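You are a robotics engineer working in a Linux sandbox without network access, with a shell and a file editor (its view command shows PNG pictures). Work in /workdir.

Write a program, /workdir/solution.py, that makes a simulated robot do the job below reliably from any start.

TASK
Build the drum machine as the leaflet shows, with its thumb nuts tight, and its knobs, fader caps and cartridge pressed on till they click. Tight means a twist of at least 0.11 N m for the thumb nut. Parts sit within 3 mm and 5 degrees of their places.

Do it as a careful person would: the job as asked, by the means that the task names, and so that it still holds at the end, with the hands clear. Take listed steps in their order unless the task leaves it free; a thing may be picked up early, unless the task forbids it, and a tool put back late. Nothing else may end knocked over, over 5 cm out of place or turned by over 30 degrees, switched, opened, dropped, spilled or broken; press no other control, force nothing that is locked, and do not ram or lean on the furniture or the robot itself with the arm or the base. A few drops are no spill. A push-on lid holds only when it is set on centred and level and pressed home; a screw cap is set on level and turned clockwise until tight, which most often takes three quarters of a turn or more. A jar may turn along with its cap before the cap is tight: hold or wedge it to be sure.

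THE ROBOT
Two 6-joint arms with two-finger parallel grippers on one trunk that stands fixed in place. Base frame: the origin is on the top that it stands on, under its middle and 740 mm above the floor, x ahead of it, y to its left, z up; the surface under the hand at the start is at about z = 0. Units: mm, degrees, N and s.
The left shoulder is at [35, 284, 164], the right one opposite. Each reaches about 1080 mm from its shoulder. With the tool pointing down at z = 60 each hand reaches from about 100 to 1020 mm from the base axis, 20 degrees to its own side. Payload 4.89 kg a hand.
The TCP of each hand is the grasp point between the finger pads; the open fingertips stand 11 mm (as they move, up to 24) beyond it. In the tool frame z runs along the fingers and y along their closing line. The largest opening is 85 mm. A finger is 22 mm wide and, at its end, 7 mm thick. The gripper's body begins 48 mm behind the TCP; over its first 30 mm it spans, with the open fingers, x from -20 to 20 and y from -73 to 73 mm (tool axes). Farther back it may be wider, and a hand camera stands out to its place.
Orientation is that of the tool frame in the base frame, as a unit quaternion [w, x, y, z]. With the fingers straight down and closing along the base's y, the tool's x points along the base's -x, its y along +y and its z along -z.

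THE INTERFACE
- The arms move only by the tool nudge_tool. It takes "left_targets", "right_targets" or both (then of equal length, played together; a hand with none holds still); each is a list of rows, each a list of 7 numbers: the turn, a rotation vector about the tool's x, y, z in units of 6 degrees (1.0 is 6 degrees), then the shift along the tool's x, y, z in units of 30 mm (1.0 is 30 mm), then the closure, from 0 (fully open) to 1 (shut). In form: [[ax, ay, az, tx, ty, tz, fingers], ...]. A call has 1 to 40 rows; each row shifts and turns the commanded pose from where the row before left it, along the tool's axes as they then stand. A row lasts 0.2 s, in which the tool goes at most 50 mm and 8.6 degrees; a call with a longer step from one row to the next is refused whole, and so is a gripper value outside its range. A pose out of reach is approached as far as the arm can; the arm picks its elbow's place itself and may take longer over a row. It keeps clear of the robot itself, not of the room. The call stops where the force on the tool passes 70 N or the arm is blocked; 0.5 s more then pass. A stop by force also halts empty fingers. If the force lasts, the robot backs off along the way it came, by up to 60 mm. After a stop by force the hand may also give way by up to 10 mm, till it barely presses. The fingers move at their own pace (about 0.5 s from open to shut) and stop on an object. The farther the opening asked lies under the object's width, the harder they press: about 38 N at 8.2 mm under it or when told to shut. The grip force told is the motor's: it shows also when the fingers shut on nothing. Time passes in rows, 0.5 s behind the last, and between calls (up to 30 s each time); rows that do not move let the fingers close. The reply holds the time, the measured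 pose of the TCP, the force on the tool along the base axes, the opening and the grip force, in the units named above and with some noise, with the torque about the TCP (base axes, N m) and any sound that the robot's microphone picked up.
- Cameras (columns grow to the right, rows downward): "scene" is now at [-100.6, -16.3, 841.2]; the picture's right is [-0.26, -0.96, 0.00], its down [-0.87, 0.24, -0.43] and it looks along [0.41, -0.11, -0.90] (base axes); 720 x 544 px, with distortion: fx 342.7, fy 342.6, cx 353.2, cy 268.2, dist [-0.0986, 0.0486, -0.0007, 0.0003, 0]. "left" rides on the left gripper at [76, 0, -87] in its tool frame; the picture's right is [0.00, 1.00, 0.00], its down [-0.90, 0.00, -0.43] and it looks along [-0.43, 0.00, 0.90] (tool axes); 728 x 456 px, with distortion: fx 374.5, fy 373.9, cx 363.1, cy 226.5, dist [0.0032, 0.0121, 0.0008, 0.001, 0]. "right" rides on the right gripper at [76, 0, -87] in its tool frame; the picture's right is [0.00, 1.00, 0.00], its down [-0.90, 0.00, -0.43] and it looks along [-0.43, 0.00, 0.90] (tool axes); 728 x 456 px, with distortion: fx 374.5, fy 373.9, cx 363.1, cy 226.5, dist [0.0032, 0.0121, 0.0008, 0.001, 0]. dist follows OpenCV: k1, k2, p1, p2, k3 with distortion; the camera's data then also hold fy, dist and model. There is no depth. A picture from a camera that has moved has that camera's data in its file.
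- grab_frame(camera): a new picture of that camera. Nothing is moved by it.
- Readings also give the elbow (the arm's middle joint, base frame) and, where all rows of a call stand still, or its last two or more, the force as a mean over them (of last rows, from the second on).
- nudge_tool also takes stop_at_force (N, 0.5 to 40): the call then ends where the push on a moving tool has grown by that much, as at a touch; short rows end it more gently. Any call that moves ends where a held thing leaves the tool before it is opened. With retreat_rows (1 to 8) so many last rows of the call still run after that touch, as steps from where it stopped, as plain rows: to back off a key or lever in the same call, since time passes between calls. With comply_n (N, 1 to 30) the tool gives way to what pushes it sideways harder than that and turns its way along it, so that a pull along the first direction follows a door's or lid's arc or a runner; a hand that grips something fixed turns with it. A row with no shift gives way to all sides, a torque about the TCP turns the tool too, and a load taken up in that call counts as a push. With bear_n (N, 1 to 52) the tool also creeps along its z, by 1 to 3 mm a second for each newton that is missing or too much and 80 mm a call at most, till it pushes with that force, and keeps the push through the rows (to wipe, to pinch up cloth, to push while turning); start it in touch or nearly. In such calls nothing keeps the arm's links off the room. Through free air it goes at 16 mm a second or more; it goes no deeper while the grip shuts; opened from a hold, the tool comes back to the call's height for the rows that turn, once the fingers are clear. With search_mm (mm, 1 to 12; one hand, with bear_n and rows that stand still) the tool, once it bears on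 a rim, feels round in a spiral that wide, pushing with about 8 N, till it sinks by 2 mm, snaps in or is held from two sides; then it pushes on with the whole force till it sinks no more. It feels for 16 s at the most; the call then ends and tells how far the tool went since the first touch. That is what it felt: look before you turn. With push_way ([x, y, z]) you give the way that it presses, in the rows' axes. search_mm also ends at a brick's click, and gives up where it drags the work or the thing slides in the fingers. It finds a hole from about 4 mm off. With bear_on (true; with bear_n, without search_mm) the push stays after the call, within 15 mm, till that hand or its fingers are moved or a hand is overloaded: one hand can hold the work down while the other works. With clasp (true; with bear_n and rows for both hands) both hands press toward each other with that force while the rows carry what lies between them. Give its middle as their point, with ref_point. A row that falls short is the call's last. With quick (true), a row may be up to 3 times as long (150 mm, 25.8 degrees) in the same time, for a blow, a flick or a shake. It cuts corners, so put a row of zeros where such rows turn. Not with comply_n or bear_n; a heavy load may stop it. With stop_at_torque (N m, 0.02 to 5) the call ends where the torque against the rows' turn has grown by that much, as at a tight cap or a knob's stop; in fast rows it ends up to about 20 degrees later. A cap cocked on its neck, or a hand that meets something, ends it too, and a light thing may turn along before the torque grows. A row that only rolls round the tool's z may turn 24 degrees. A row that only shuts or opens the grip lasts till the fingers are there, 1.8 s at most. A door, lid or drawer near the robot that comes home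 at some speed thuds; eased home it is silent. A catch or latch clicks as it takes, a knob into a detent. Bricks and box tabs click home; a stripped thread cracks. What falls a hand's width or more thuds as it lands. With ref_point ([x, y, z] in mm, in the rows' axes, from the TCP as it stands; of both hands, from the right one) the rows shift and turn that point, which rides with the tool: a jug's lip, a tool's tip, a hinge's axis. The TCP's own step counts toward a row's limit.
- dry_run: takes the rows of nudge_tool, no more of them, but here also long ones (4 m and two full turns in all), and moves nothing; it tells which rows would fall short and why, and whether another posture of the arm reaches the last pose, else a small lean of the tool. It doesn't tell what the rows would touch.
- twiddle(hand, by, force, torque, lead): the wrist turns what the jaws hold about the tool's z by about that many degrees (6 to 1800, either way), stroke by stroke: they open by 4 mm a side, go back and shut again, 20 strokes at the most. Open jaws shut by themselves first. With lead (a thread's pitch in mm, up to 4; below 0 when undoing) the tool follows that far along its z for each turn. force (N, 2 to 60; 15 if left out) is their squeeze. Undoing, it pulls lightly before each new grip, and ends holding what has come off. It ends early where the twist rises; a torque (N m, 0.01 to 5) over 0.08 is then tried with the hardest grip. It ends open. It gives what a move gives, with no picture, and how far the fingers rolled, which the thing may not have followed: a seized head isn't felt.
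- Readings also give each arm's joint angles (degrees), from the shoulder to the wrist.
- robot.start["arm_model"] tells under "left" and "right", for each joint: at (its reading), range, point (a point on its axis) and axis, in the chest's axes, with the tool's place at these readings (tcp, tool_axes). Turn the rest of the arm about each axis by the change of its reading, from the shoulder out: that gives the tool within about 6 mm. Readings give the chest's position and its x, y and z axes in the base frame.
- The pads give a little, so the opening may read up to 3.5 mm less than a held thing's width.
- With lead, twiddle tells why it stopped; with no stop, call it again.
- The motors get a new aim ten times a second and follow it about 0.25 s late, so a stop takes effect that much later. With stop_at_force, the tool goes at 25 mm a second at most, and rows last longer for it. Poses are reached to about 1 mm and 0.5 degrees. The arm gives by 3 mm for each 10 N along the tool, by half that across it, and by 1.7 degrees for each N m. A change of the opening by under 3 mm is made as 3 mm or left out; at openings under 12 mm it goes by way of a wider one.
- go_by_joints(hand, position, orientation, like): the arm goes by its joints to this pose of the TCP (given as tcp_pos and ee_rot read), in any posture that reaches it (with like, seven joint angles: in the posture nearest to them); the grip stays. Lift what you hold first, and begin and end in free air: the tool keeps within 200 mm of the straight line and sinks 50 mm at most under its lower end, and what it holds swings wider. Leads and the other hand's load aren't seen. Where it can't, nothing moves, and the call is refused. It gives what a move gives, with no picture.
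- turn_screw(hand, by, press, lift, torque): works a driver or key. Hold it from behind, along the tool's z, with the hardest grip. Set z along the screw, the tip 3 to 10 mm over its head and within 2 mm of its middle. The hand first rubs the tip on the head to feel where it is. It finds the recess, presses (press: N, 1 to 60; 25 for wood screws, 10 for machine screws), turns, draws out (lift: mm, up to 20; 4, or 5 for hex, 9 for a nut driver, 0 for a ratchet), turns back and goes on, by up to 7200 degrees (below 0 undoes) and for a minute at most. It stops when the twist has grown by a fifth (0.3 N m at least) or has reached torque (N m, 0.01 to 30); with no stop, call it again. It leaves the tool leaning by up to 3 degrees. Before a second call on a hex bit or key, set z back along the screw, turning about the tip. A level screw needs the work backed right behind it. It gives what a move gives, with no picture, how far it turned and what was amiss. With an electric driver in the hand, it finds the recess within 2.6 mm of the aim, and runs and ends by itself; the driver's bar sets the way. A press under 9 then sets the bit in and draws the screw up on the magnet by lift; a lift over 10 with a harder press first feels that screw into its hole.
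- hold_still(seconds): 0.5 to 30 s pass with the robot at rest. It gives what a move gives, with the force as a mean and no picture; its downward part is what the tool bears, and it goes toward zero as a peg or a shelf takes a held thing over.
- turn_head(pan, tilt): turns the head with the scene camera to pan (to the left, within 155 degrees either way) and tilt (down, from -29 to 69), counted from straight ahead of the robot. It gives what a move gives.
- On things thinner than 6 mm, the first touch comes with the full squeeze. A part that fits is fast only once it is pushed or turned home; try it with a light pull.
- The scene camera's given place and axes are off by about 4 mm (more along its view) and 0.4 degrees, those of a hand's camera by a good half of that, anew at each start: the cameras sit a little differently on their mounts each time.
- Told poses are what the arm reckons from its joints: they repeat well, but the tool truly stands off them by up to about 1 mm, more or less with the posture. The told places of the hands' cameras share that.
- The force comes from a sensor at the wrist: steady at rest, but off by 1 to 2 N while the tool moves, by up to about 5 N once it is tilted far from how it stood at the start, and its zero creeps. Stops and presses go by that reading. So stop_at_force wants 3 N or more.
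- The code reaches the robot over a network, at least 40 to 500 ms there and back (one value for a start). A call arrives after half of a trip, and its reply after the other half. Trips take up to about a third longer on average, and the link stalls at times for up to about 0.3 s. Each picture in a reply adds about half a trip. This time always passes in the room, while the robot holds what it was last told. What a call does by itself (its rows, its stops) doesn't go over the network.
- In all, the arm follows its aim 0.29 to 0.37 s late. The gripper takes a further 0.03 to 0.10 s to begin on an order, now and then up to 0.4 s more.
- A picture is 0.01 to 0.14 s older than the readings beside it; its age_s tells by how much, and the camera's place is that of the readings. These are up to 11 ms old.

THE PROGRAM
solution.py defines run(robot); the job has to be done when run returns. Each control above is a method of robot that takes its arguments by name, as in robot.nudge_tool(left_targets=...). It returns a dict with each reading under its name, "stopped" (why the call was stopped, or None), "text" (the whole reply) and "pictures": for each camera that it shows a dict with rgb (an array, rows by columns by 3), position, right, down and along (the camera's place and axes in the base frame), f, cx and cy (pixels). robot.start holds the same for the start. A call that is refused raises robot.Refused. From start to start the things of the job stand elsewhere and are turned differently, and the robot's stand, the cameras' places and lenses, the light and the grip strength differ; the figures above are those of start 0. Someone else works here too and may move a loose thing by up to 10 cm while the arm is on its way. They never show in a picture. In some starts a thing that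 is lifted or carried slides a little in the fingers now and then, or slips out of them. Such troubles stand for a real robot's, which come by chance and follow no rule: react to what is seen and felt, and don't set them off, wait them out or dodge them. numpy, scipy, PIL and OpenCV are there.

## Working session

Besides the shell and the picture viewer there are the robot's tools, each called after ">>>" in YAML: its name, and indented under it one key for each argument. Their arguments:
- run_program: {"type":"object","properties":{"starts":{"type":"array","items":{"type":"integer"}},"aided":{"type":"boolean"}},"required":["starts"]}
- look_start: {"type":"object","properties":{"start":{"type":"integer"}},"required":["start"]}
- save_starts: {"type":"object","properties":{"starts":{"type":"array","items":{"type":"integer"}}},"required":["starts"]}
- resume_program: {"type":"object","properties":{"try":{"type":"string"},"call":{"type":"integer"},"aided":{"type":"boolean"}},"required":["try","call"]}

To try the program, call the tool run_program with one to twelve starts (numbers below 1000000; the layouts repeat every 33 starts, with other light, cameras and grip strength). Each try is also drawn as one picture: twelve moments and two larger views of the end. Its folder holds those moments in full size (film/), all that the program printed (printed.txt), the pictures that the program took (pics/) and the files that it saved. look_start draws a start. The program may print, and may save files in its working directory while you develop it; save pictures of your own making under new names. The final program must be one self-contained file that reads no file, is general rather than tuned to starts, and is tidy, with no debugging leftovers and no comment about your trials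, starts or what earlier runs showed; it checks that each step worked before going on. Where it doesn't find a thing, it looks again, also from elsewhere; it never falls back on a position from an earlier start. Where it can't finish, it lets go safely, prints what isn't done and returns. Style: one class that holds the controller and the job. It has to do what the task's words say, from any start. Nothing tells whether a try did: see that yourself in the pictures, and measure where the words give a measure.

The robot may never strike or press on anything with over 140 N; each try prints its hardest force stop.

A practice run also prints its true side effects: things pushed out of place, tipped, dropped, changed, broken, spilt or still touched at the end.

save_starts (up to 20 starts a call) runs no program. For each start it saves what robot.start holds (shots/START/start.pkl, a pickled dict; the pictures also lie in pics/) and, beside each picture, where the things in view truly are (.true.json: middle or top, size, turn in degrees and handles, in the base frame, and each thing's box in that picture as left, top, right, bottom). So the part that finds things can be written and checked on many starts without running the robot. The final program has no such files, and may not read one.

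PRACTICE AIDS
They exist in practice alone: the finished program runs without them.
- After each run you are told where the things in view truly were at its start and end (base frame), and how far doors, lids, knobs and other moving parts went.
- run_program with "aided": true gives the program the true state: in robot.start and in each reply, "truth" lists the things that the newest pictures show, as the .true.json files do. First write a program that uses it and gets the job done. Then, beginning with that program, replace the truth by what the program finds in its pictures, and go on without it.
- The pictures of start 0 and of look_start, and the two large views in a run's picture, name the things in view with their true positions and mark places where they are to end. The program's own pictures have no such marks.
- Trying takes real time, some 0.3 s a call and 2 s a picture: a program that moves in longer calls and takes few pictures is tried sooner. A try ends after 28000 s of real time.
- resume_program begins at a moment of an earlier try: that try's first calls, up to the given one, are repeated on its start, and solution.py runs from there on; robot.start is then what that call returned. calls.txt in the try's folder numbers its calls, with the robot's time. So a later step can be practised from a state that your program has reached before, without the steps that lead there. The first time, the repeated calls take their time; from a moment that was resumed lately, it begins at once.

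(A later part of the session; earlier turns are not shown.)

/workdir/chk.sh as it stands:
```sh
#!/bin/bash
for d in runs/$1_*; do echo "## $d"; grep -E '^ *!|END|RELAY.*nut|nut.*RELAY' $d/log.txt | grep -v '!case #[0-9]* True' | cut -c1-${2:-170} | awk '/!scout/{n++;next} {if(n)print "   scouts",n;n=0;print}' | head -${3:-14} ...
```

>>> run_program:
  starts: [124,125,126,127,128,129,130,131,132,133,134,135]

```text
start 124: the program ran to its end; ended at 1590 s after 510 calls; force stops 0; side effects: none; picture: runs/046_start124/film.png
truly, at the start (base frame, mm): drum machine case middle [307.0, -220.0, 25.0], turned -85.0 degrees; red pad middle [398.0, 203.0, 15.0], turned 156.0 degrees; red pad middle [324.0, 155.0, 15.0], turned -180.0 degrees; yellow pad middle [114.0, -252.0, 15.0], turned 15.0 degrees; yellow pad middle [59.0, 98.0, 15.0], turned -162.0 degrees; green pad middle [80.0, 31.0, 15.0], turned -168.0 degrees; green pad middle [70.0, -85.0, 15.0], turned 100.0 degrees; blue pad middle [243.0, 164.0, 15.0], turned 71.0 degrees; blue pad middle [498.0, 10.0, 15.0], turned -80.0 degrees; top panel middle [328.0, -622.0, 18.0], turned 23.0 degrees; thumb nut middle [451.0, -94.0, 8.0], turned 2.0 degrees; thumb nut middle [392.0, 104.0, 8.0], turned 41.0 degrees; thumb nut middle [203.0, 42.0, 8.0], turned -107.0 degrees; thumb nut middle [432.0, 44.0, 8.0], turned -69.0 degrees; red knob middle [361.0, 11.0, 9.0], turned -22.0 degrees; yellow knob middle [131.0, -122.0, 9.0], turned 37.0 degrees
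truly, at the end (base frame, mm): drum machine case middle [303.0, -220.0, 25.0], turned -84.0 degrees; red pad middle [238.0, -134.0, 29.0], turned 97.0 degrees; red pad middle [281.0, -129.0, 29.0], turned -174.0 degrees; yellow pad middle [242.0, -178.0, 29.0], turned 6.0 degrees; yellow pad middle [287.0, -173.0, 29.0], turned -173.0 degrees; green pad middle [247.0, -222.0, 29.0], turned 96.0 degrees; green pad middle [291.0, -217.0, 29.0], turned 6.0 degrees; blue pad middle [297.0, -261.0, 29.0], turned 6.0 degrees; blue pad middle [252.0, -266.0, 29.0], turned -84.0 degrees; top panel middle [302.0, -220.0, 52.0], turned -83.0 degrees; thumb nut middle [248.0, -357.0, 44.0], turned -48.0 degrees; thumb nut middle [218.0, -98.0, 44.0], turned -16.0 degrees; thumb nut middle [358.0, -83.0, 44.0], turned -165.0 degrees; thumb nut middle [387.0, -341.0, 44.0], turned -125.0 degrees; red knob middle [342.0, -123.0, 47.0], turned -25.0 degrees; yellow knob middle [347.0, -166.0, 47.0], turned 52.0 degrees
The drum machine is built.

start 125: the program ran to its end; ended at 1689 s after 538 calls; force stops 0; side effects: none; picture: runs/046_start125/film.png
truly, at the start (base frame, mm): drum machine case middle [322.0, -200.0, 25.0], turned -91.0 degrees; red pad middle [489.0, -123.0, 15.0], turned 106.0 degrees; red pad middle [279.0, 165.0, 15.0], turned -86.0 degrees; yellow pad middle [200.0, -208.0, 15.0], turned 174.0 degrees; yellow pad middle [121.0, -207.0, 15.0], turned 171.0 degrees; green pad middle [444.0, 162.0, 15.0], turned 70.0 degrees; green pad middle [316.0, 52.0, 15.0], turned 59.0 degrees; blue pad middle [405.0, 78.0, 15.0], turned -135.0 degrees; blue pad middle [337.0, 211.0, 15.0], turned 171.0 degrees; top panel middle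 [290.0, -571.0, 18.0], turned 24.0 degrees; thumb nut middle [380.0, 1.0, 8.0], turned 84.0 degrees; thumb nut middle [387.0, 134.0, 8.0], turned 112.0 degrees; thumb nut middle [199.0, 112.0, 8.0], turned -168.0 degrees; thumb nut middle [137.0, -60.0, 8.0], turned -108.0 degrees; red knob middle [136.0, 0.0, 9.0], turned -48.0 degrees; yellow knob middle [570.0, 108.0, 9.0], turned -93.0 degrees
truly, at the end (base frame, mm): drum machine case middle [321.0, -201.0, 25.0], turned -90.0 degrees; red pad middle [266.0, -108.0, 29.0], turned 90.0 degrees; red pad middle [310.0, -109.0, 29.0], turned -90.0 degrees; yellow pad middle [266.0, -152.0, 29.0], turned 180.0 degrees; yellow pad middle [310.0, -153.0, 29.0], turned 179.0 degrees; green pad middle [309.0, -197.0, 29.0], turned -1.0 degrees; green pad middle [265.0, -196.0, 29.0], turned 0.0 degrees; blue pad middle [310.0, -241.0, 29.0], turned 180.0 degrees; blue pad middle [265.0, -241.0, 29.0], turned 89.0 degrees; top panel middle [320.0, -201.0, 52.0], turned -90.0 degrees; thumb nut middle [250.0, -330.0, 44.0], turned 23.0 degrees; thumb nut middle [252.0, -70.0, 44.0], turned 47.0 degrees; thumb nut middle [391.0, -71.0, 44.0], turned 128.0 degrees; thumb nut middle [390.0, -331.0, 44.0], turned -131.0 degrees; red knob middle [371.0, -109.0, 47.0], turned -38.0 degrees; yellow knob middle [371.0, -153.0, 47.0], turned -125.0 degrees
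The drum machine is built.

start 126: the program ran to its end; ended at 1628 s after 530 calls; force stops 0; side effects: none; picture: runs/046_start126/film.png
truly, at the start (base frame, mm): drum machine case middle [313.0, -100.0, 25.0], turned -90.0 degrees; red pad middle [557.0, 255.0, 15.0], turned 163.0 degrees; red pad middle [230.0, 192.0, 15.0], turned -61.0 degrees; yellow pad middle [189.0, -187.0, 15.0], turned -72.0 degrees; yellow pad middle [488.0, 248.0, 15.0], turned -7.0 degrees; green pad middle [57.0, 103.0, 15.0], turned -2.0 degrees; green pad middle [273.0, 260.0, 15.0], turned -15.0 degrees; blue pad middle [450.0, -35.0, 15.0], turned 176.0 degrees; blue pad middle [157.0, -36.0, 15.0], turned 100.0 degrees; top panel middle [304.0, -492.0, 18.0], turned -21.0 degrees; thumb nut middle [441.0, 108.0, 8.0], turned -113.0 degrees; thumb nut middle [477.0, -102.0, 8.0], turned 97.0 degrees; thumb nut middle [430.0, 259.0, 8.0], turned -27.0 degrees; red knob middle [190.0, 83.0, 9.0], turned 44.0 degrees; yellow knob middle [459.0, 326.0, 9.0], turned -109.0 degrees; green knob middle [148.0, 132.0, 9.0], turned 97.0 degrees
truly, at the end (base frame, mm): drum machine case middle [311.0, -100.0, 25.0], turned -90.0 degrees; red pad middle [256.0, -9.0, 29.0], turned -180.0 degrees; red pad middle [299.0, -8.0, 29.0], turned -90.0 degrees; yellow pad middle [256.0, -52.0, 29.0], turned -90.0 degrees; yellow pad middle [300.0, -52.0, 29.0], turned 0.0 degrees; green pad middle [256.0, -96.0, 29.0], turned 0.0 degrees; green pad middle [300.0, -96.0, 29.0], turned 0.0 degrees; blue pad middle [256.0, -140.0, 29.0], turned 180.0 degrees; blue pad middle [301.0, -140.0, 29.0], turned 90.0 degrees; top panel middle [311.0, -100.0, 52.0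], turned -89.0 degrees; thumb nut middle [241.0, -230.0, 44.0], turned 145.0 degrees; thumb nut middle [241.0, 30.0, 44.0], turned 56.0 degrees; thumb nut middle [381.0, -230.0, 44.0], turned -115.0 degrees; thumb nut middle [381.0, 30.0, 44.0], turned -7.0 degrees; red knob middle [361.0, -8.0, 47.0], turned 55.0 degrees; yellow knob middle [361.0, -52.0, 47.0], turned -158.0 degrees
The drum machine is built.

start 127: the program ran to its end; ended at 1567 s after 492 calls; force stops 0; side effects: none; picture: runs/046_start127/film.png
truly, at the start (base frame, mm): drum machine case middle [316.0, -143.0, 25.0], turned -87.0 degrees; red pad middle [372.0, 159.0, 15.0], turned -148.0 degrees; red pad middle [581.0, 225.0, 15.0], turned 142.0 degrees; yellow pad middle [599.0, 148.0, 15.0], turned 131.0 degrees; yellow pad middle [144.0, 225.0, 15.0], turned 17.0 degrees; green pad middle [71.0, -82.0, 15.0], turned -61.0 degrees; green pad middle [271.0, 63.0, 15.0], turned 145.0 degrees; blue pad middle [497.0, 183.0, 15.0], turned 103.0 degrees; blue pad middle [65.0, 171.0, 15.0], turned 159.0 degrees; top panel middle [348.0, -454.0, 18.0], turned 180.0 degrees; thumb nut middle [425.0, 258.0, 8.0], turned 176.0 degrees; thumb nut middle [184.0, -139.0, 8.0], turned -121.0 degrees; thumb nut middle [455.0, 61.0, 8.0], turned -47.0 degrees; thumb nut middle [352.0, 54.0, 8.0], turned -87.0 degrees; red knob middle [406.0, 90.0, 9.0], turned -19.0 degrees; yellow knob middle [77.0, 79.0, 9.0], turned 68.0 degrees
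truly, at the end (base frame, mm): drum machine case middle [313.0, -143.0, 25.0], turned -88.0 degrees; red pad middle [299.0, -51.0, 29.0], turned -178.0 degrees; red pad middle [255.0, -53.0, 29.0], turned -178.0 degrees; yellow pad middle [257.0, -97.0, 29.0], turned 92.0 degrees; yellow pad middle [301.0, -95.0, 29.0], turned 2.0 degrees; green pad middle [302.0, -140.0, 29.0], turned -88.0 degrees; green pad middle [259.0, -141.0, 29.0], turned 92.0 degrees; blue pad middle [260.0, -185.0, 29.0], turned 92.0 degrees; blue pad middle [304.0, -183.0, 29.0], turned 92.0 degrees; top panel middle [313.0, -143.0, 52.0], turned -88.0 degrees; thumb nut middle [238.0, -16.0, 44.0], turned 97.0 degrees; thumb nut middle [388.0, -270.0, 44.0], turned -140.0 degrees; thumb nut middle [248.0, -276.0, 44.0], turned -98.0 degrees; thumb nut middle [378.0, -11.0, 44.0], turned -129.0 degrees; red knob middle [360.0, -49.0, 47.0], turned -31.0 degrees; yellow knob middle [361.0, -93.0, 47.0], turned 82.0 degrees
The drum machine is built.

start 128: the program ran to its end; ended at 1533 s after 500 calls; force stops 0; side effects: none; picture: runs/046_start128/film.png
truly, at the start (base frame, mm): drum machine case middle [324.0, -212.0, 25.0], turned -94.0 degrees; red pad middle [540.0, 109.0, 15.0], turned 24.0 degrees; red pad middle [311.0, 93.0, 15.0], turned -70.0 degrees; yellow pad middle [402.0, -10.0, 15.0], turned 105.0 degrees; yellow pad middle [443.0, 177.0, 15.0], turned -36.0 degrees; green pad middle [96.0, 117.0, 15.0], turned -18.0 degrees; green pad middle [334.0, 30.0, 15.0], turned -21.0 degrees; blue pad middle [150.0, -185.0, 15.0], turned 152.0 degrees; blue pad middle [488.0, -66.0, 15.0], turned 120.0 degrees; top panel middle [399.0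, -599.0, 18.0], turned -9.0 degrees; thumb nut middle [396.0, 123.0, 8.0], turned -45.0 degrees; thumb nut middle [241.0, 17.0, 8.0], turned -134.0 degrees; thumb nut middle [178.0, 88.0, 8.0], turned 43.0 degrees; thumb nut middle [270.0, 163.0, 8.0], turned -161.0 degrees; red knob middle [478.0, -163.0, 9.0], turned -134.0 degrees; yellow knob middle [538.0, 188.0, 9.0], turned 91.0 degrees
truly, at the end (base frame, mm): drum machine case middle [322.0, -211.0, 25.0], turned -93.0 degrees; red pad middle [272.0, -116.0, 29.0], turned -3.0 degrees; red pad middle [316.0, -119.0, 29.0], turned -93.0 degrees; yellow pad middle [314.0, -163.0, 29.0], turned 87.0 degrees; yellow pad middle [270.0, -160.0, 29.0], turned -93.0 degrees; green pad middle [312.0, -207.0, 29.0], turned -93.0 degrees; green pad middle [267.0, -204.0, 29.0], turned -3.0 degrees; blue pad middle [265.0, -249.0, 29.0], turned 177.0 degrees; blue pad middle [309.0, -250.0, 29.0], turned 87.0 degrees; top panel middle [322.0, -212.0, 52.0], turned -93.0 degrees; thumb nut middle [385.0, -345.0, 44.0], turned -107.0 degrees; thumb nut middle [245.0, -337.0, 44.0], turned -169.0 degrees; thumb nut middle [399.0, -85.0, 44.0], turned -25.0 degrees; thumb nut middle [259.0, -78.0, 44.0], turned 135.0 degrees; red knob middle [377.0, -122.0, 47.0], turned -147.0 degrees; yellow knob middle [375.0, -166.0, 47.0], turned 58.0 degrees
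The drum machine is built.

start 129: the program ran to its end; ended at 1754 s after 521 calls; force stops 0; side effects: none; picture: runs/046_start129/film.png
truly, at the start (base frame, mm): drum machine case middle [313.0, -300.0, 25.0], turned -90.0 degrees; red pad middle [333.0, -69.0, 15.0], turned -19.0 degrees; red pad middle [413.0, -78.0, 15.0], turned -118.0 degrees; yellow pad middle [27.0, -123.0, 15.0], turned -64.0 degrees; yellow pad middle [576.0, 82.0, 15.0], turned -123.0 degrees; green pad middle [456.0, -195.0, 15.0], turned -43.0 degrees; green pad middle [355.0, 10.0, 15.0], turned 136.0 degrees; blue pad middle [161.0, 138.0, 15.0], turned 88.0 degrees; blue pad middle [137.0, -281.0, 15.0], turned -11.0 degrees; top panel middle [378.0, -713.0, 18.0], turned -35.0 degrees; thumb nut middle [282.0, 60.0, 8.0], turned 140.0 degrees; thumb nut middle [149.0, -203.0, 8.0], turned -43.0 degrees; thumb nut middle [429.0, 11.0, 8.0], turned 105.0 degrees; thumb nut middle [377.0, 71.0, 8.0], turned 24.0 degrees; red knob middle [465.0, -134.0, 9.0], turned 3.0 degrees; yellow knob middle [167.0, -149.0, 9.0], turned -54.0 degrees
truly, at the end (base frame, mm): drum machine case middle [311.0, -300.0, 25.0], turned -90.0 degrees; red pad middle [300.0, -207.0, 29.0], turned 0.0 degrees; red pad middle [257.0, -207.0, 29.0], turned -90.0 degrees; yellow pad middle [256.0, -251.0, 29.0], turned -91.0 degrees; yellow pad middle [301.0, -251.0, 29.0], turned 180.0 degrees; green pad middle [256.0, -295.0, 29.0], turned -91.0 degrees; green pad middle [300.0, -296.0, 29.0], turned 89.0 degrees; blue pad middle [255.0, -339.0, 29.0], turned 89.0 degrees; blue pad middle [300.0, -340.0, 29.0], turned 0.0 degrees; top panel middle [311.0, -299.0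, 52.0], turned -91.0 degrees; thumb nut middle [382.0, -170.0, 44.0], turned 21.0 degrees; thumb nut middle [242.0, -169.0, 44.0], turned -68.0 degrees; thumb nut middle [240.0, -429.0, 44.0], turned 45.0 degrees; thumb nut middle [380.0, -430.0, 44.0], turned -85.0 degrees; red knob middle [361.0, -208.0, 47.0], turned -7.0 degrees; yellow knob middle [361.0, -252.0, 47.0], turned -45.0 degrees
The drum machine is built.

start 130: the program ran to its end; ended at 1544 s after 499 calls; force stops 0; side effects: none; picture: runs/046_start130/film.png
truly, at the start (base frame, mm): drum machine case middle [328.0, -193.0, 25.0], turned -92.0 degrees; red pad middle [226.0, 177.0, 15.0], turned 70.0 degrees; red pad middle [130.0, -118.0, 15.0], turned 136.0 degrees; yellow pad middle [472.0, 44.0, 15.0], turned 7.0 degrees; yellow pad middle [523.0, 108.0, 15.0], turned -79.0 degrees; green pad middle [352.0, 75.0, 15.0], turned -148.0 degrees; green pad middle [477.0, -135.0, 15.0], turned -64.0 degrees; blue pad middle [248.0, 85.0, 15.0], turned -40.0 degrees; blue pad middle [502.0, -45.0, 15.0], turned 15.0 degrees; top panel middle [304.0, -574.0, 18.0], turned 177.0 degrees; thumb nut middle [445.0, 107.0, 8.0], turned 32.0 degrees; thumb nut middle [302.0, 89.0, 8.0], turned 101.0 degrees; thumb nut middle [426.0, 232.0, 8.0], turned -66.0 degrees; thumb nut middle [193.0, 68.0, 8.0], turned -104.0 degrees; red knob middle [24.0, 71.0, 9.0], turned -15.0 degrees; yellow knob middle [397.0, 2.0, 9.0], turned -24.0 degrees
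truly, at the end (base frame, mm): drum machine case middle [325.0, -191.0, 25.0], turned -92.0 degrees; red pad middle [273.0, -97.0, 29.0], turned 88.0 degrees; red pad middle [317.0, -99.0, 29.0], turned 88.0 degrees; yellow pad middle [316.0, -143.0, 29.0], turned -2.0 degrees; yellow pad middle [271.0, -142.0, 29.0], turned -92.0 degrees; green pad middle [315.0, -187.0, 29.0], turned 178.0 degrees; green pad middle [271.0, -186.0, 29.0], turned -92.0 degrees; blue pad middle [269.0, -230.0, 29.0], turned -92.0 degrees; blue pad middle [314.0, -231.0, 29.0], turned -2.0 degrees; top panel middle [325.0, -191.0, 52.0], turned -92.0 degrees; thumb nut middle [399.0, -63.0, 44.0], turned -9.0 degrees; thumb nut middle [252.0, -319.0, 44.0], turned 32.0 degrees; thumb nut middle [259.0, -59.0, 44.0], turned -154.0 degrees; thumb nut middle [392.0, -323.0, 44.0], turned -154.0 degrees; red knob middle [378.0, -101.0, 47.0], turned 12.0 degrees; yellow knob middle [377.0, -145.0, 47.0], turned -36.0 degrees
The drum machine is built.

start 131: the program ran to its end; ended at 1579 s after 495 calls; force stops 0; side effects: none; picture: runs/046_start131/film.png
truly, at the start (base frame, mm): drum machine case middle [313.0, -250.0, 25.0], turned -90.0 degrees; red pad middle [103.0, -27.0, 15.0], turned -4.0 degrees; red pad middle [363.0, 61.0, 15.0], turned -74.0 degrees; yellow pad middle [198.0, 73.0, 15.0], turned 164.0 degrees; yellow pad middle [61.0, -78.0, 15.0], turned -6.0 degrees; green pad middle [193.0, -4.0, 15.0], turned 37.0 degrees; green pad middle [252.0, 166.0, 15.0], turned 146.0 degrees; blue pad middle [371.0, -4.0, 15.0], turned 61.0 degrees; blue pad middle [562.0, 99.0, 15.0], turned -102.0 degrees; top panel middle [366.0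, -631.0, 18.0], turned -120.0 degrees; thumb nut middle [92.0, -246.0, 8.0], turned 110.0 degrees; thumb nut middle [260.0, 48.0, 8.0], turned 56.0 degrees; thumb nut middle [173.0, -179.0, 8.0], turned 63.0 degrees; thumb nut middle [512.0, 46.0, 8.0], turned -136.0 degrees; red knob middle [432.0, -223.0, 9.0], turned -146.0 degrees; yellow knob middle [413.0, 64.0, 9.0], turned 43.0 degrees
truly, at the end (base frame, mm): drum machine case middle [312.0, -249.0, 25.0], turned -90.0 degrees; red pad middle [258.0, -156.0, 29.0], turned 0.0 degrees; red pad middle [302.0, -156.0, 29.0], turned -91.0 degrees; yellow pad middle [301.0, -201.0, 29.0], turned 90.0 degrees; yellow pad middle [257.0, -200.0, 29.0], turned -90.0 degrees; green pad middle [257.0, -244.0, 29.0], turned 0.0 degrees; green pad middle [301.0, -245.0, 29.0], turned 90.0 degrees; blue pad middle [301.0, -289.0, 29.0], turned 0.0 degrees; blue pad middle [257.0, -288.0, 29.0], turned 180.0 degrees; top panel middle [312.0, -248.0, 52.0], turned -90.0 degrees; thumb nut middle [241.0, -378.0, 44.0], turned 93.0 degrees; thumb nut middle [242.0, -118.0, 44.0], turned 13.0 degrees; thumb nut middle [381.0, -379.0, 44.0], turned 38.0 degrees; thumb nut middle [382.0, -119.0, 44.0], turned 176.0 degrees; red knob middle [362.0, -157.0, 47.0], turned -156.0 degrees; yellow knob middle [362.0, -201.0, 47.0], turned 12.0 degrees
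The drum machine is built.

start 132: the program ran to its end; ended at 1769 s after 505 calls; force stops 0; side effects: none; picture: runs/046_start132/film.png
truly, at the start (base frame, mm): drum machine case middle [235.0, -182.0, 25.0], turned -23.0 degrees; red pad middle [448.0, 249.0, 15.0], turned -50.0 degrees; red pad middle [257.0, 112.0, 15.0], turned 143.0 degrees; yellow pad middle [603.0, 112.0, 15.0], turned 78.0 degrees; yellow pad middle [332.0, 220.0, 15.0], turned -60.0 degrees; green pad middle [384.0, 316.0, 15.0], turned -118.0 degrees; green pad middle [266.0, 12.0, 15.0], turned -131.0 degrees; blue pad middle [120.0, 205.0, 15.0], turned -60.0 degrees; blue pad middle [516.0, 112.0, 15.0], turned -138.0 degrees; top panel middle [350.0, -507.0, 18.0], turned 125.0 degrees; thumb nut middle [450.0, -76.0, 8.0], turned 92.0 degrees; thumb nut middle [419.0, 88.0, 8.0], turned -136.0 degrees; thumb nut middle [336.0, 38.0, 8.0], turned 161.0 degrees; thumb nut middle [234.0, 252.0, 8.0], turned -85.0 degrees; red knob middle [265.0, 342.0, 9.0], turned -50.0 degrees; yellow knob middle [186.0, 33.0, 9.0], turned -9.0 degrees
truly, at the end (base frame, mm): drum machine case middle [234.0, -186.0, 25.0], turned -22.0 degrees; red pad middle [127.0, -201.0, 29.0], turned -113.0 degrees; red pad middle [144.0, -160.0, 29.0], turned 157.0 degrees; yellow pad middle [169.0, -218.0, 29.0], turned 67.0 degrees; yellow pad middle [185.0, -177.0, 29.0], turned -113.0 degrees; green pad middle [225.0, -195.0, 29.0], turned 158.0 degrees; green pad middle [209.0, -235.0, 29.0], turned -113.0 degrees; blue pad middle [250.0, -252.0, 29.0], turned -113.0 degrees; blue pad middle [267.0, -211.0, 29.0], turned 158.0 degrees; top panel middle [234.0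, -185.0, 52.0], turned -23.0 degrees; thumb nut middle [140.0, -71.0, 44.0], turned 31.0 degrees; thumb nut middle [381.0, -171.0, 44.0], turned 161.0 degrees; thumb nut middle [327.0, -300.0, 44.0], turned 106.0 degrees; thumb nut middle [87.0, -201.0, 44.0], turned -135.0 degrees; red knob middle [168.0, -104.0, 47.0], turned -74.0 degrees; yellow knob middle [208.0, -121.0, 47.0], turned -29.0 degrees
The drum machine is built.

start 133: the program ran to its end; ended at 1576 s after 501 calls; force stops 0; side effects: none; picture: runs/046_start133/film.png
truly, at the start (base frame, mm): drum machine case middle [299.0, -229.0, 25.0], turned -91.0 degrees; red pad middle [268.0, 73.0, 15.0], turned 44.0 degrees; red pad middle [613.0, 90.0, 15.0], turned 93.0 degrees; yellow pad middle [172.0, -189.0, 15.0], turned 67.0 degrees; yellow pad middle [347.0, 129.0, 15.0], turned 62.0 degrees; green pad middle [408.0, 37.0, 15.0], turned 64.0 degrees; green pad middle [111.0, -160.0, 15.0], turned 173.0 degrees; blue pad middle [128.0, -72.0, 15.0], turned -74.0 degrees; blue pad middle [446.0, 154.0, 15.0], turned -75.0 degrees; top panel middle [301.0, -537.0, 18.0], turned 24.0 degrees; thumb nut middle [248.0, 207.0, 8.0], turned 102.0 degrees; thumb nut middle [537.0, 81.0, 8.0], turned 166.0 degrees; thumb nut middle [395.0, -37.0, 8.0], turned -42.0 degrees; thumb nut middle [327.0, 21.0, 8.0], turned -2.0 degrees; red knob middle [486.0, -20.0, 9.0], turned 43.0 degrees; yellow knob middle [215.0, -5.0, 9.0], turned 158.0 degrees
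truly, at the end (base frame, mm): drum machine case middle [297.0, -229.0, 25.0], turned -91.0 degrees; red pad middle [243.0, -136.0, 29.0], turned -1.0 degrees; red pad middle [288.0, -137.0, 29.0], turned 89.0 degrees; yellow pad middle [243.0, -181.0, 29.0], turned 89.0 degrees; yellow pad middle [287.0, -181.0, 29.0], turned -1.0 degrees; green pad middle [242.0, -225.0, 29.0], turned -1.0 degrees; green pad middle [286.0, -225.0, 29.0], turned 179.0 degrees; blue pad middle [286.0, -269.0, 29.0], turned -91.0 degrees; blue pad middle [242.0, -269.0, 29.0], turned -91.0 degrees; top panel middle [297.0, -230.0, 52.0], turned -91.0 degrees; thumb nut middle [369.0, -100.0, 44.0], turned 34.0 degrees; thumb nut middle [366.0, -360.0, 44.0], turned 102.0 degrees; thumb nut middle [226.0, -358.0, 44.0], turned -101.0 degrees; thumb nut middle [229.0, -98.0, 44.0], turned -47.0 degrees; red knob middle [348.0, -137.0, 47.0], turned 32.0 degrees; yellow knob middle [348.0, -181.0, 47.0], turned 172.0 degrees
The drum machine is built.

start 134: the program ran to its end; ended at 1659 s after 493 calls; force stops 0; side effects: none; picture: runs/046_start134/film.png
truly, at the start (base frame, mm): drum machine case middle [324.0, -157.0, 25.0], turned -89.0 degrees; red pad middle [75.0, -59.0, 15.0], turned -167.0 degrees; red pad middle [387.0, 213.0, 15.0], turned 60.0 degrees; yellow pad middle [511.0, 194.0, 15.0], turned 95.0 degrees; yellow pad middle [450.0, 209.0, 15.0], turned -71.0 degrees; green pad middle [75.0, 130.0, 15.0], turned -22.0 degrees; green pad middle [141.0, -186.0, 15.0], turned -104.0 degrees; blue pad middle [385.0, 149.0, 15.0], turned 52.0 degrees; blue pad middle [243.0, 186.0, 15.0], turned 22.0 degrees; top panel middle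 [315.0, -534.0, 18.0], turned -41.0 degrees; thumb nut middle [104.0, 58.0, 8.0], turned -61.0 degrees; thumb nut middle [293.0, 165.0, 8.0], turned 114.0 degrees; thumb nut middle [365.0, 77.0, 8.0], turned 142.0 degrees; thumb nut middle [417.0, 91.0, 8.0], turned -18.0 degrees; red knob middle [484.0, 18.0, 9.0], turned 123.0 degrees; yellow knob middle [245.0, 35.0, 9.0], turned 36.0 degrees
truly, at the end (base frame, mm): drum machine case middle [321.0, -156.0, 25.0], turned -89.0 degrees; red pad middle [264.0, -65.0, 29.0], turned 91.0 degrees; red pad middle [308.0, -64.0, 29.0], turned 1.0 degrees; yellow pad middle [265.0, -110.0, 29.0], turned 91.0 degrees; yellow pad middle [310.0, -108.0, 29.0], turned -89.0 degrees; green pad middle [310.0, -153.0, 29.0], turned -89.0 degrees; green pad middle [266.0, -153.0, 29.0], turned -89.0 degrees; blue pad middle [267.0, -197.0, 29.0], turned 1.0 degrees; blue pad middle [311.0, -197.0, 29.0], turned 1.0 degrees; top panel middle [321.0, -156.0, 52.0], turned -89.0 degrees; thumb nut middle [254.0, -287.0, 44.0], turned -89.0 degrees; thumb nut middle [249.0, -27.0, 44.0], turned 62.0 degrees; thumb nut middle [389.0, -25.0, 44.0], turned 98.0 degrees; thumb nut middle [394.0, -285.0, 44.0], turned -84.0 degrees; red knob middle [369.0, -63.0, 47.0], turned 114.0 degrees; yellow knob middle [370.0, -107.0, 47.0], turned 27.0 degrees
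The drum machine is built.

start 135: the program ran to its end; ended at 1700 s after 562 calls; force stops 0; side effects: none; picture: runs/046_start135/film.png
truly, at the start (base frame, mm): drum machine case middle [313.0, -100.0, 25.0], turned -90.0 degrees; red pad middle [83.0, 139.0, 15.0], turned -63.0 degrees; red pad middle [290.0, 144.0, 15.0], turned -115.0 degrees; yellow pad middle [291.0, 201.0, 15.0], turned -86.0 degrees; yellow pad middle [377.0, 152.0, 15.0], turned -50.0 degrees; green pad middle [148.0, 217.0, 15.0], turned 28.0 degrees; green pad middle [244.0, 312.0, 15.0], turned 70.0 degrees; blue pad middle [456.0, 300.0, 15.0], turned -104.0 degrees; blue pad middle [531.0, 155.0, 15.0], turned 169.0 degrees; top panel middle [267.0, -469.0, 18.0], turned -105.0 degrees; thumb nut middle [493.0, -53.0, 8.0], turned 119.0 degrees; thumb nut middle [577.0, 231.0, 8.0], turned 163.0 degrees; thumb nut middle [219.0, 174.0, 8.0], turned -37.0 degrees; thumb nut middle [154.0, 136.0, 8.0], turned 99.0 degrees; red knob middle [474.0, 111.0, 9.0], turned 49.0 degrees; yellow knob middle [180.0, -76.0, 9.0], turned 121.0 degrees
truly, at the end (base frame, mm): drum machine case middle [308.0, -100.0, 25.0], turned -91.0 degrees; red pad middle [298.0, -7.0, 29.0], turned -91.0 degrees; red pad middle [254.0, -7.0, 29.0], turned -91.0 degrees; yellow pad middle [298.0, -52.0, 29.0], turned -91.0 degrees; yellow pad middle [254.0, -50.0, 29.0], turned -91.0 degrees; green pad middle [296.0, -96.0, 29.0], turned 0.0 degrees; green pad middle [252.0, -94.0, 29.0], turned -1.0 degrees; blue pad middle [296.0, -140.0, 29.0], turned -91.0 degrees; blue pad middle [252.0, -138.0, 29.0], turned 179.0 degrees; top panel middle [307.0, -99.0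, 52.0], turned -91.0 degrees; thumb nut middle [239.0, 31.0, 44.0], turned 74.0 degrees; thumb nut middle [379.0, 29.0, 44.0], turned 96.0 degrees; thumb nut middle [236.0, -229.0, 44.0], turned -84.0 degrees; thumb nut middle [376.0, -230.0, 44.0], turned 39.0 degrees; red knob middle [359.0, -8.0, 47.0], turned 39.0 degrees; yellow knob middle [358.0, -52.0, 47.0], turned 128.0 degrees
The drum machine is built.
```

```bash
cd /workdir; ./chk.sh 046 150 12
```

```text
## runs/046_start124
END #510 t=1590
## runs/046_start125
  !LOST #59 0.0 [ 488.7 -122.7   41.2    0.1    0.1   15.5]
  !take FAILED #61 39.9 seen True [ 489.2 -122.9    0.     0.     0.    15.3]
  !take FAILED #63 39.9 seen False [ 489.2 -122.9    0.     0.     0.    15.3]
   scouts 1
  !#222 nudge r  [398.1, -492.1, 104.8] F [0.0, -0.4, 0.0] w 0.0 stopped in row 7 (right hand): the held thing left the tool; the commanded pose is no
  !LOST #222 0.0 [ 398.1 -492.1  104.8    3.7   11.4  112.5]
  !leave_panel #225 [367.3 -26.    0.    0.1  -0.1 115.5] [ 291.8 -567.8   -0.1    0.1   -0.1   24.6] []
  !#402 nudge l  [458.1, 97.0, 116.6] F [0.6, -0.1, -0.5] w 0.0 stopped in row 6 (left hand): the held thing left the tool; the commanded pose is now 
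  !LOST #402 0.0 [458.1  97.  116.6   0.1  -0.1 -90. ]
  !inspect #406-413 green knob [457.7  95.9   9. ] (array([458.1,  96.3,   6.8]), 'tilt 1 low -0.1') []
  !recover #413 True t=1418 cpu=31
END #538 t=1688
## runs/046_start126
  !#209 nudge r  [475.9, -393.8, 107.9] F [-0.2, -0.6, 0.8] w 0.0 stopped in row 13 (right hand): the held thing left the tool; the commanded pose is 
  !LOST #209 0.0 [ 475.9 -393.8  107.9    3.9   12.5   68.9]
  !leave_panel #212 [303.7  35.6   0.4   0.   -0.1  72.4] [ 350.1 -404.    -0.2    0.1   -0.1  -17.3] []
  !#273 nudge r  [440.5, 107.7, 138.4] F [-0.3, -0.2, -0.1] w 0.0 stopped in row 7 (right hand): the held thing left the tool; the commanded pose is n
  !LOST #273 0.0 [440.5 107.7 138.4   0.   -0.  129.9]
  !inspect #277-283 yellow nut [441.5 107.2   9. ] (array([440.6, 107.6,   6.2]), 'tilt 2 low -0.6') []
  !recover #283 True t=698 cpu=23
END #530 t=1628
## runs/046_start127
END #492 t=1567
## runs/046_start128
  !take FAILED #56 40.0 seen True [539.7 109.1   0.    0.    0.   24.2]
END #500 t=1533
## runs/046_start129
  !take FAILED #466 36.0 seen True [323.8 -64.3   7.   90.    0.   36. ]
END #521 t=1753
## runs/046_start130
  !LOST #37 0.0 [ 130.4 -117.8   41.2    0.1   -0.2   46.2]
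  !take FAILED #39 40.0 seen True [ 130.  -117.5    0.     0.     0.    46. ]
  !take FAILED #41 40.0 seen False [ 130.  -117.5    0.     0.     0.    46. ]
END #499 t=1544
## runs/046_start131
END #495 t=1579
## runs/046_start132
   scouts 1
  !take FAILED #139 39.9 seen True [265.9  11.3   0.    0.    0.   49.7]
END #505 t=1769
## runs/046_start133
END #501 t=1576
## runs/046_start134
END #493 t=1659
## runs/046_start135
   scouts 1
  !#216 nudge l  [324.5, -351.3, 107.8] F [0.5, -0.5, 0.1] w 0.0 stopped in row 8 (left hand): the held thing left the tool; the commanded pose is now
  !LOST #216 0.0 [ 324.5 -351.3  107.8   -4.1   12.1  -13.8]
  !leave_panel #219 [358.7 -39.3  -0.4   0.2  -0.  -16.1] [ 265.6 -459.3   -0.2    0.2   -0.  -106.9] []
  !#259 nudge l  [231.4, 99.3, 139.3] F [-0.3, -1.0, 0.3] w 0.0 stopped in row 3 (left hand): the held thing left the tool; the commanded pose is now 
  !fly FAILED #259 left [381.8  27.5 140.   -0.1  -0.2 118.9] [231.4  99.3 139.3  -0.2  -0.3 112.6]
  !LOST #259 0.0 [231.4  99.3 139.3  -0.2  -0.3 112.6]
  !inspect #263-270 yellow nut [166.4 141.4   9. ] (array([168.2, 138.2,  10.1]), 'tilt 97 low -0.2') []
  !pick_up #276 right True w 19.5 19 cost 13 lean 25 -> 62 goal tilt 10
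  !inspect #287-293 yellow nut [296.6 186.4   9. ] (array([295.7, 186.8,   6.2]), 'tilt 2 low -0.7') []
  !recover #293 True t=584 cpu=24
END #562 t=1700
```

```bash
cd /workdir && cat build.sh && ./build.sh && wc -l solution.py && python -c "import ast;ast.parse(open('solution.py').read())" && grep -n "open(\|pickle\|imwrite\|debug\|truth\|np.save\|np.load" solution.py | head; ls runs | tail -15
```

```text
#!/bin/bash
# build.sh                      -> final
# build.sh dev [run:state|-] [until] [script.py]
cd /workdir
cat src/[a-g]_*.py > solution.py
if [ "$1" = dev ]; then
  cat src/x_debug.py >> solution.py
  echo "VERBOSE=${V:-0};CUT=${CUT:-70};UNTIL=${3:-99}" >> solution.py
  if [ -n "$2" ] && [ "$2" != - ]; then
    f=$(ls runs/${2%%:*}/state_${2##*:}.b64); echo "STATE='$(cat $f)'" >> solution.py
    python3 -c "import pickle,zlib,base64;print('resume','$f',pickle.loads(zlib.decompress(base64.b64decode(open('$f').read())))['n'])"
  else echo "STATE=None" >> solution.py; fi
  [ -n "$4" ] && cat $4 >> solution.py
fi
python3 -m py_compile solution.py
1949 solution.py
045_start22
045_start25
045_start3
046_start124
046_start125
046_start126
046_start127
046_start128
046_start129
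046_start130
046_start131
046_start132
046_start133
046_start134
046_start135
```

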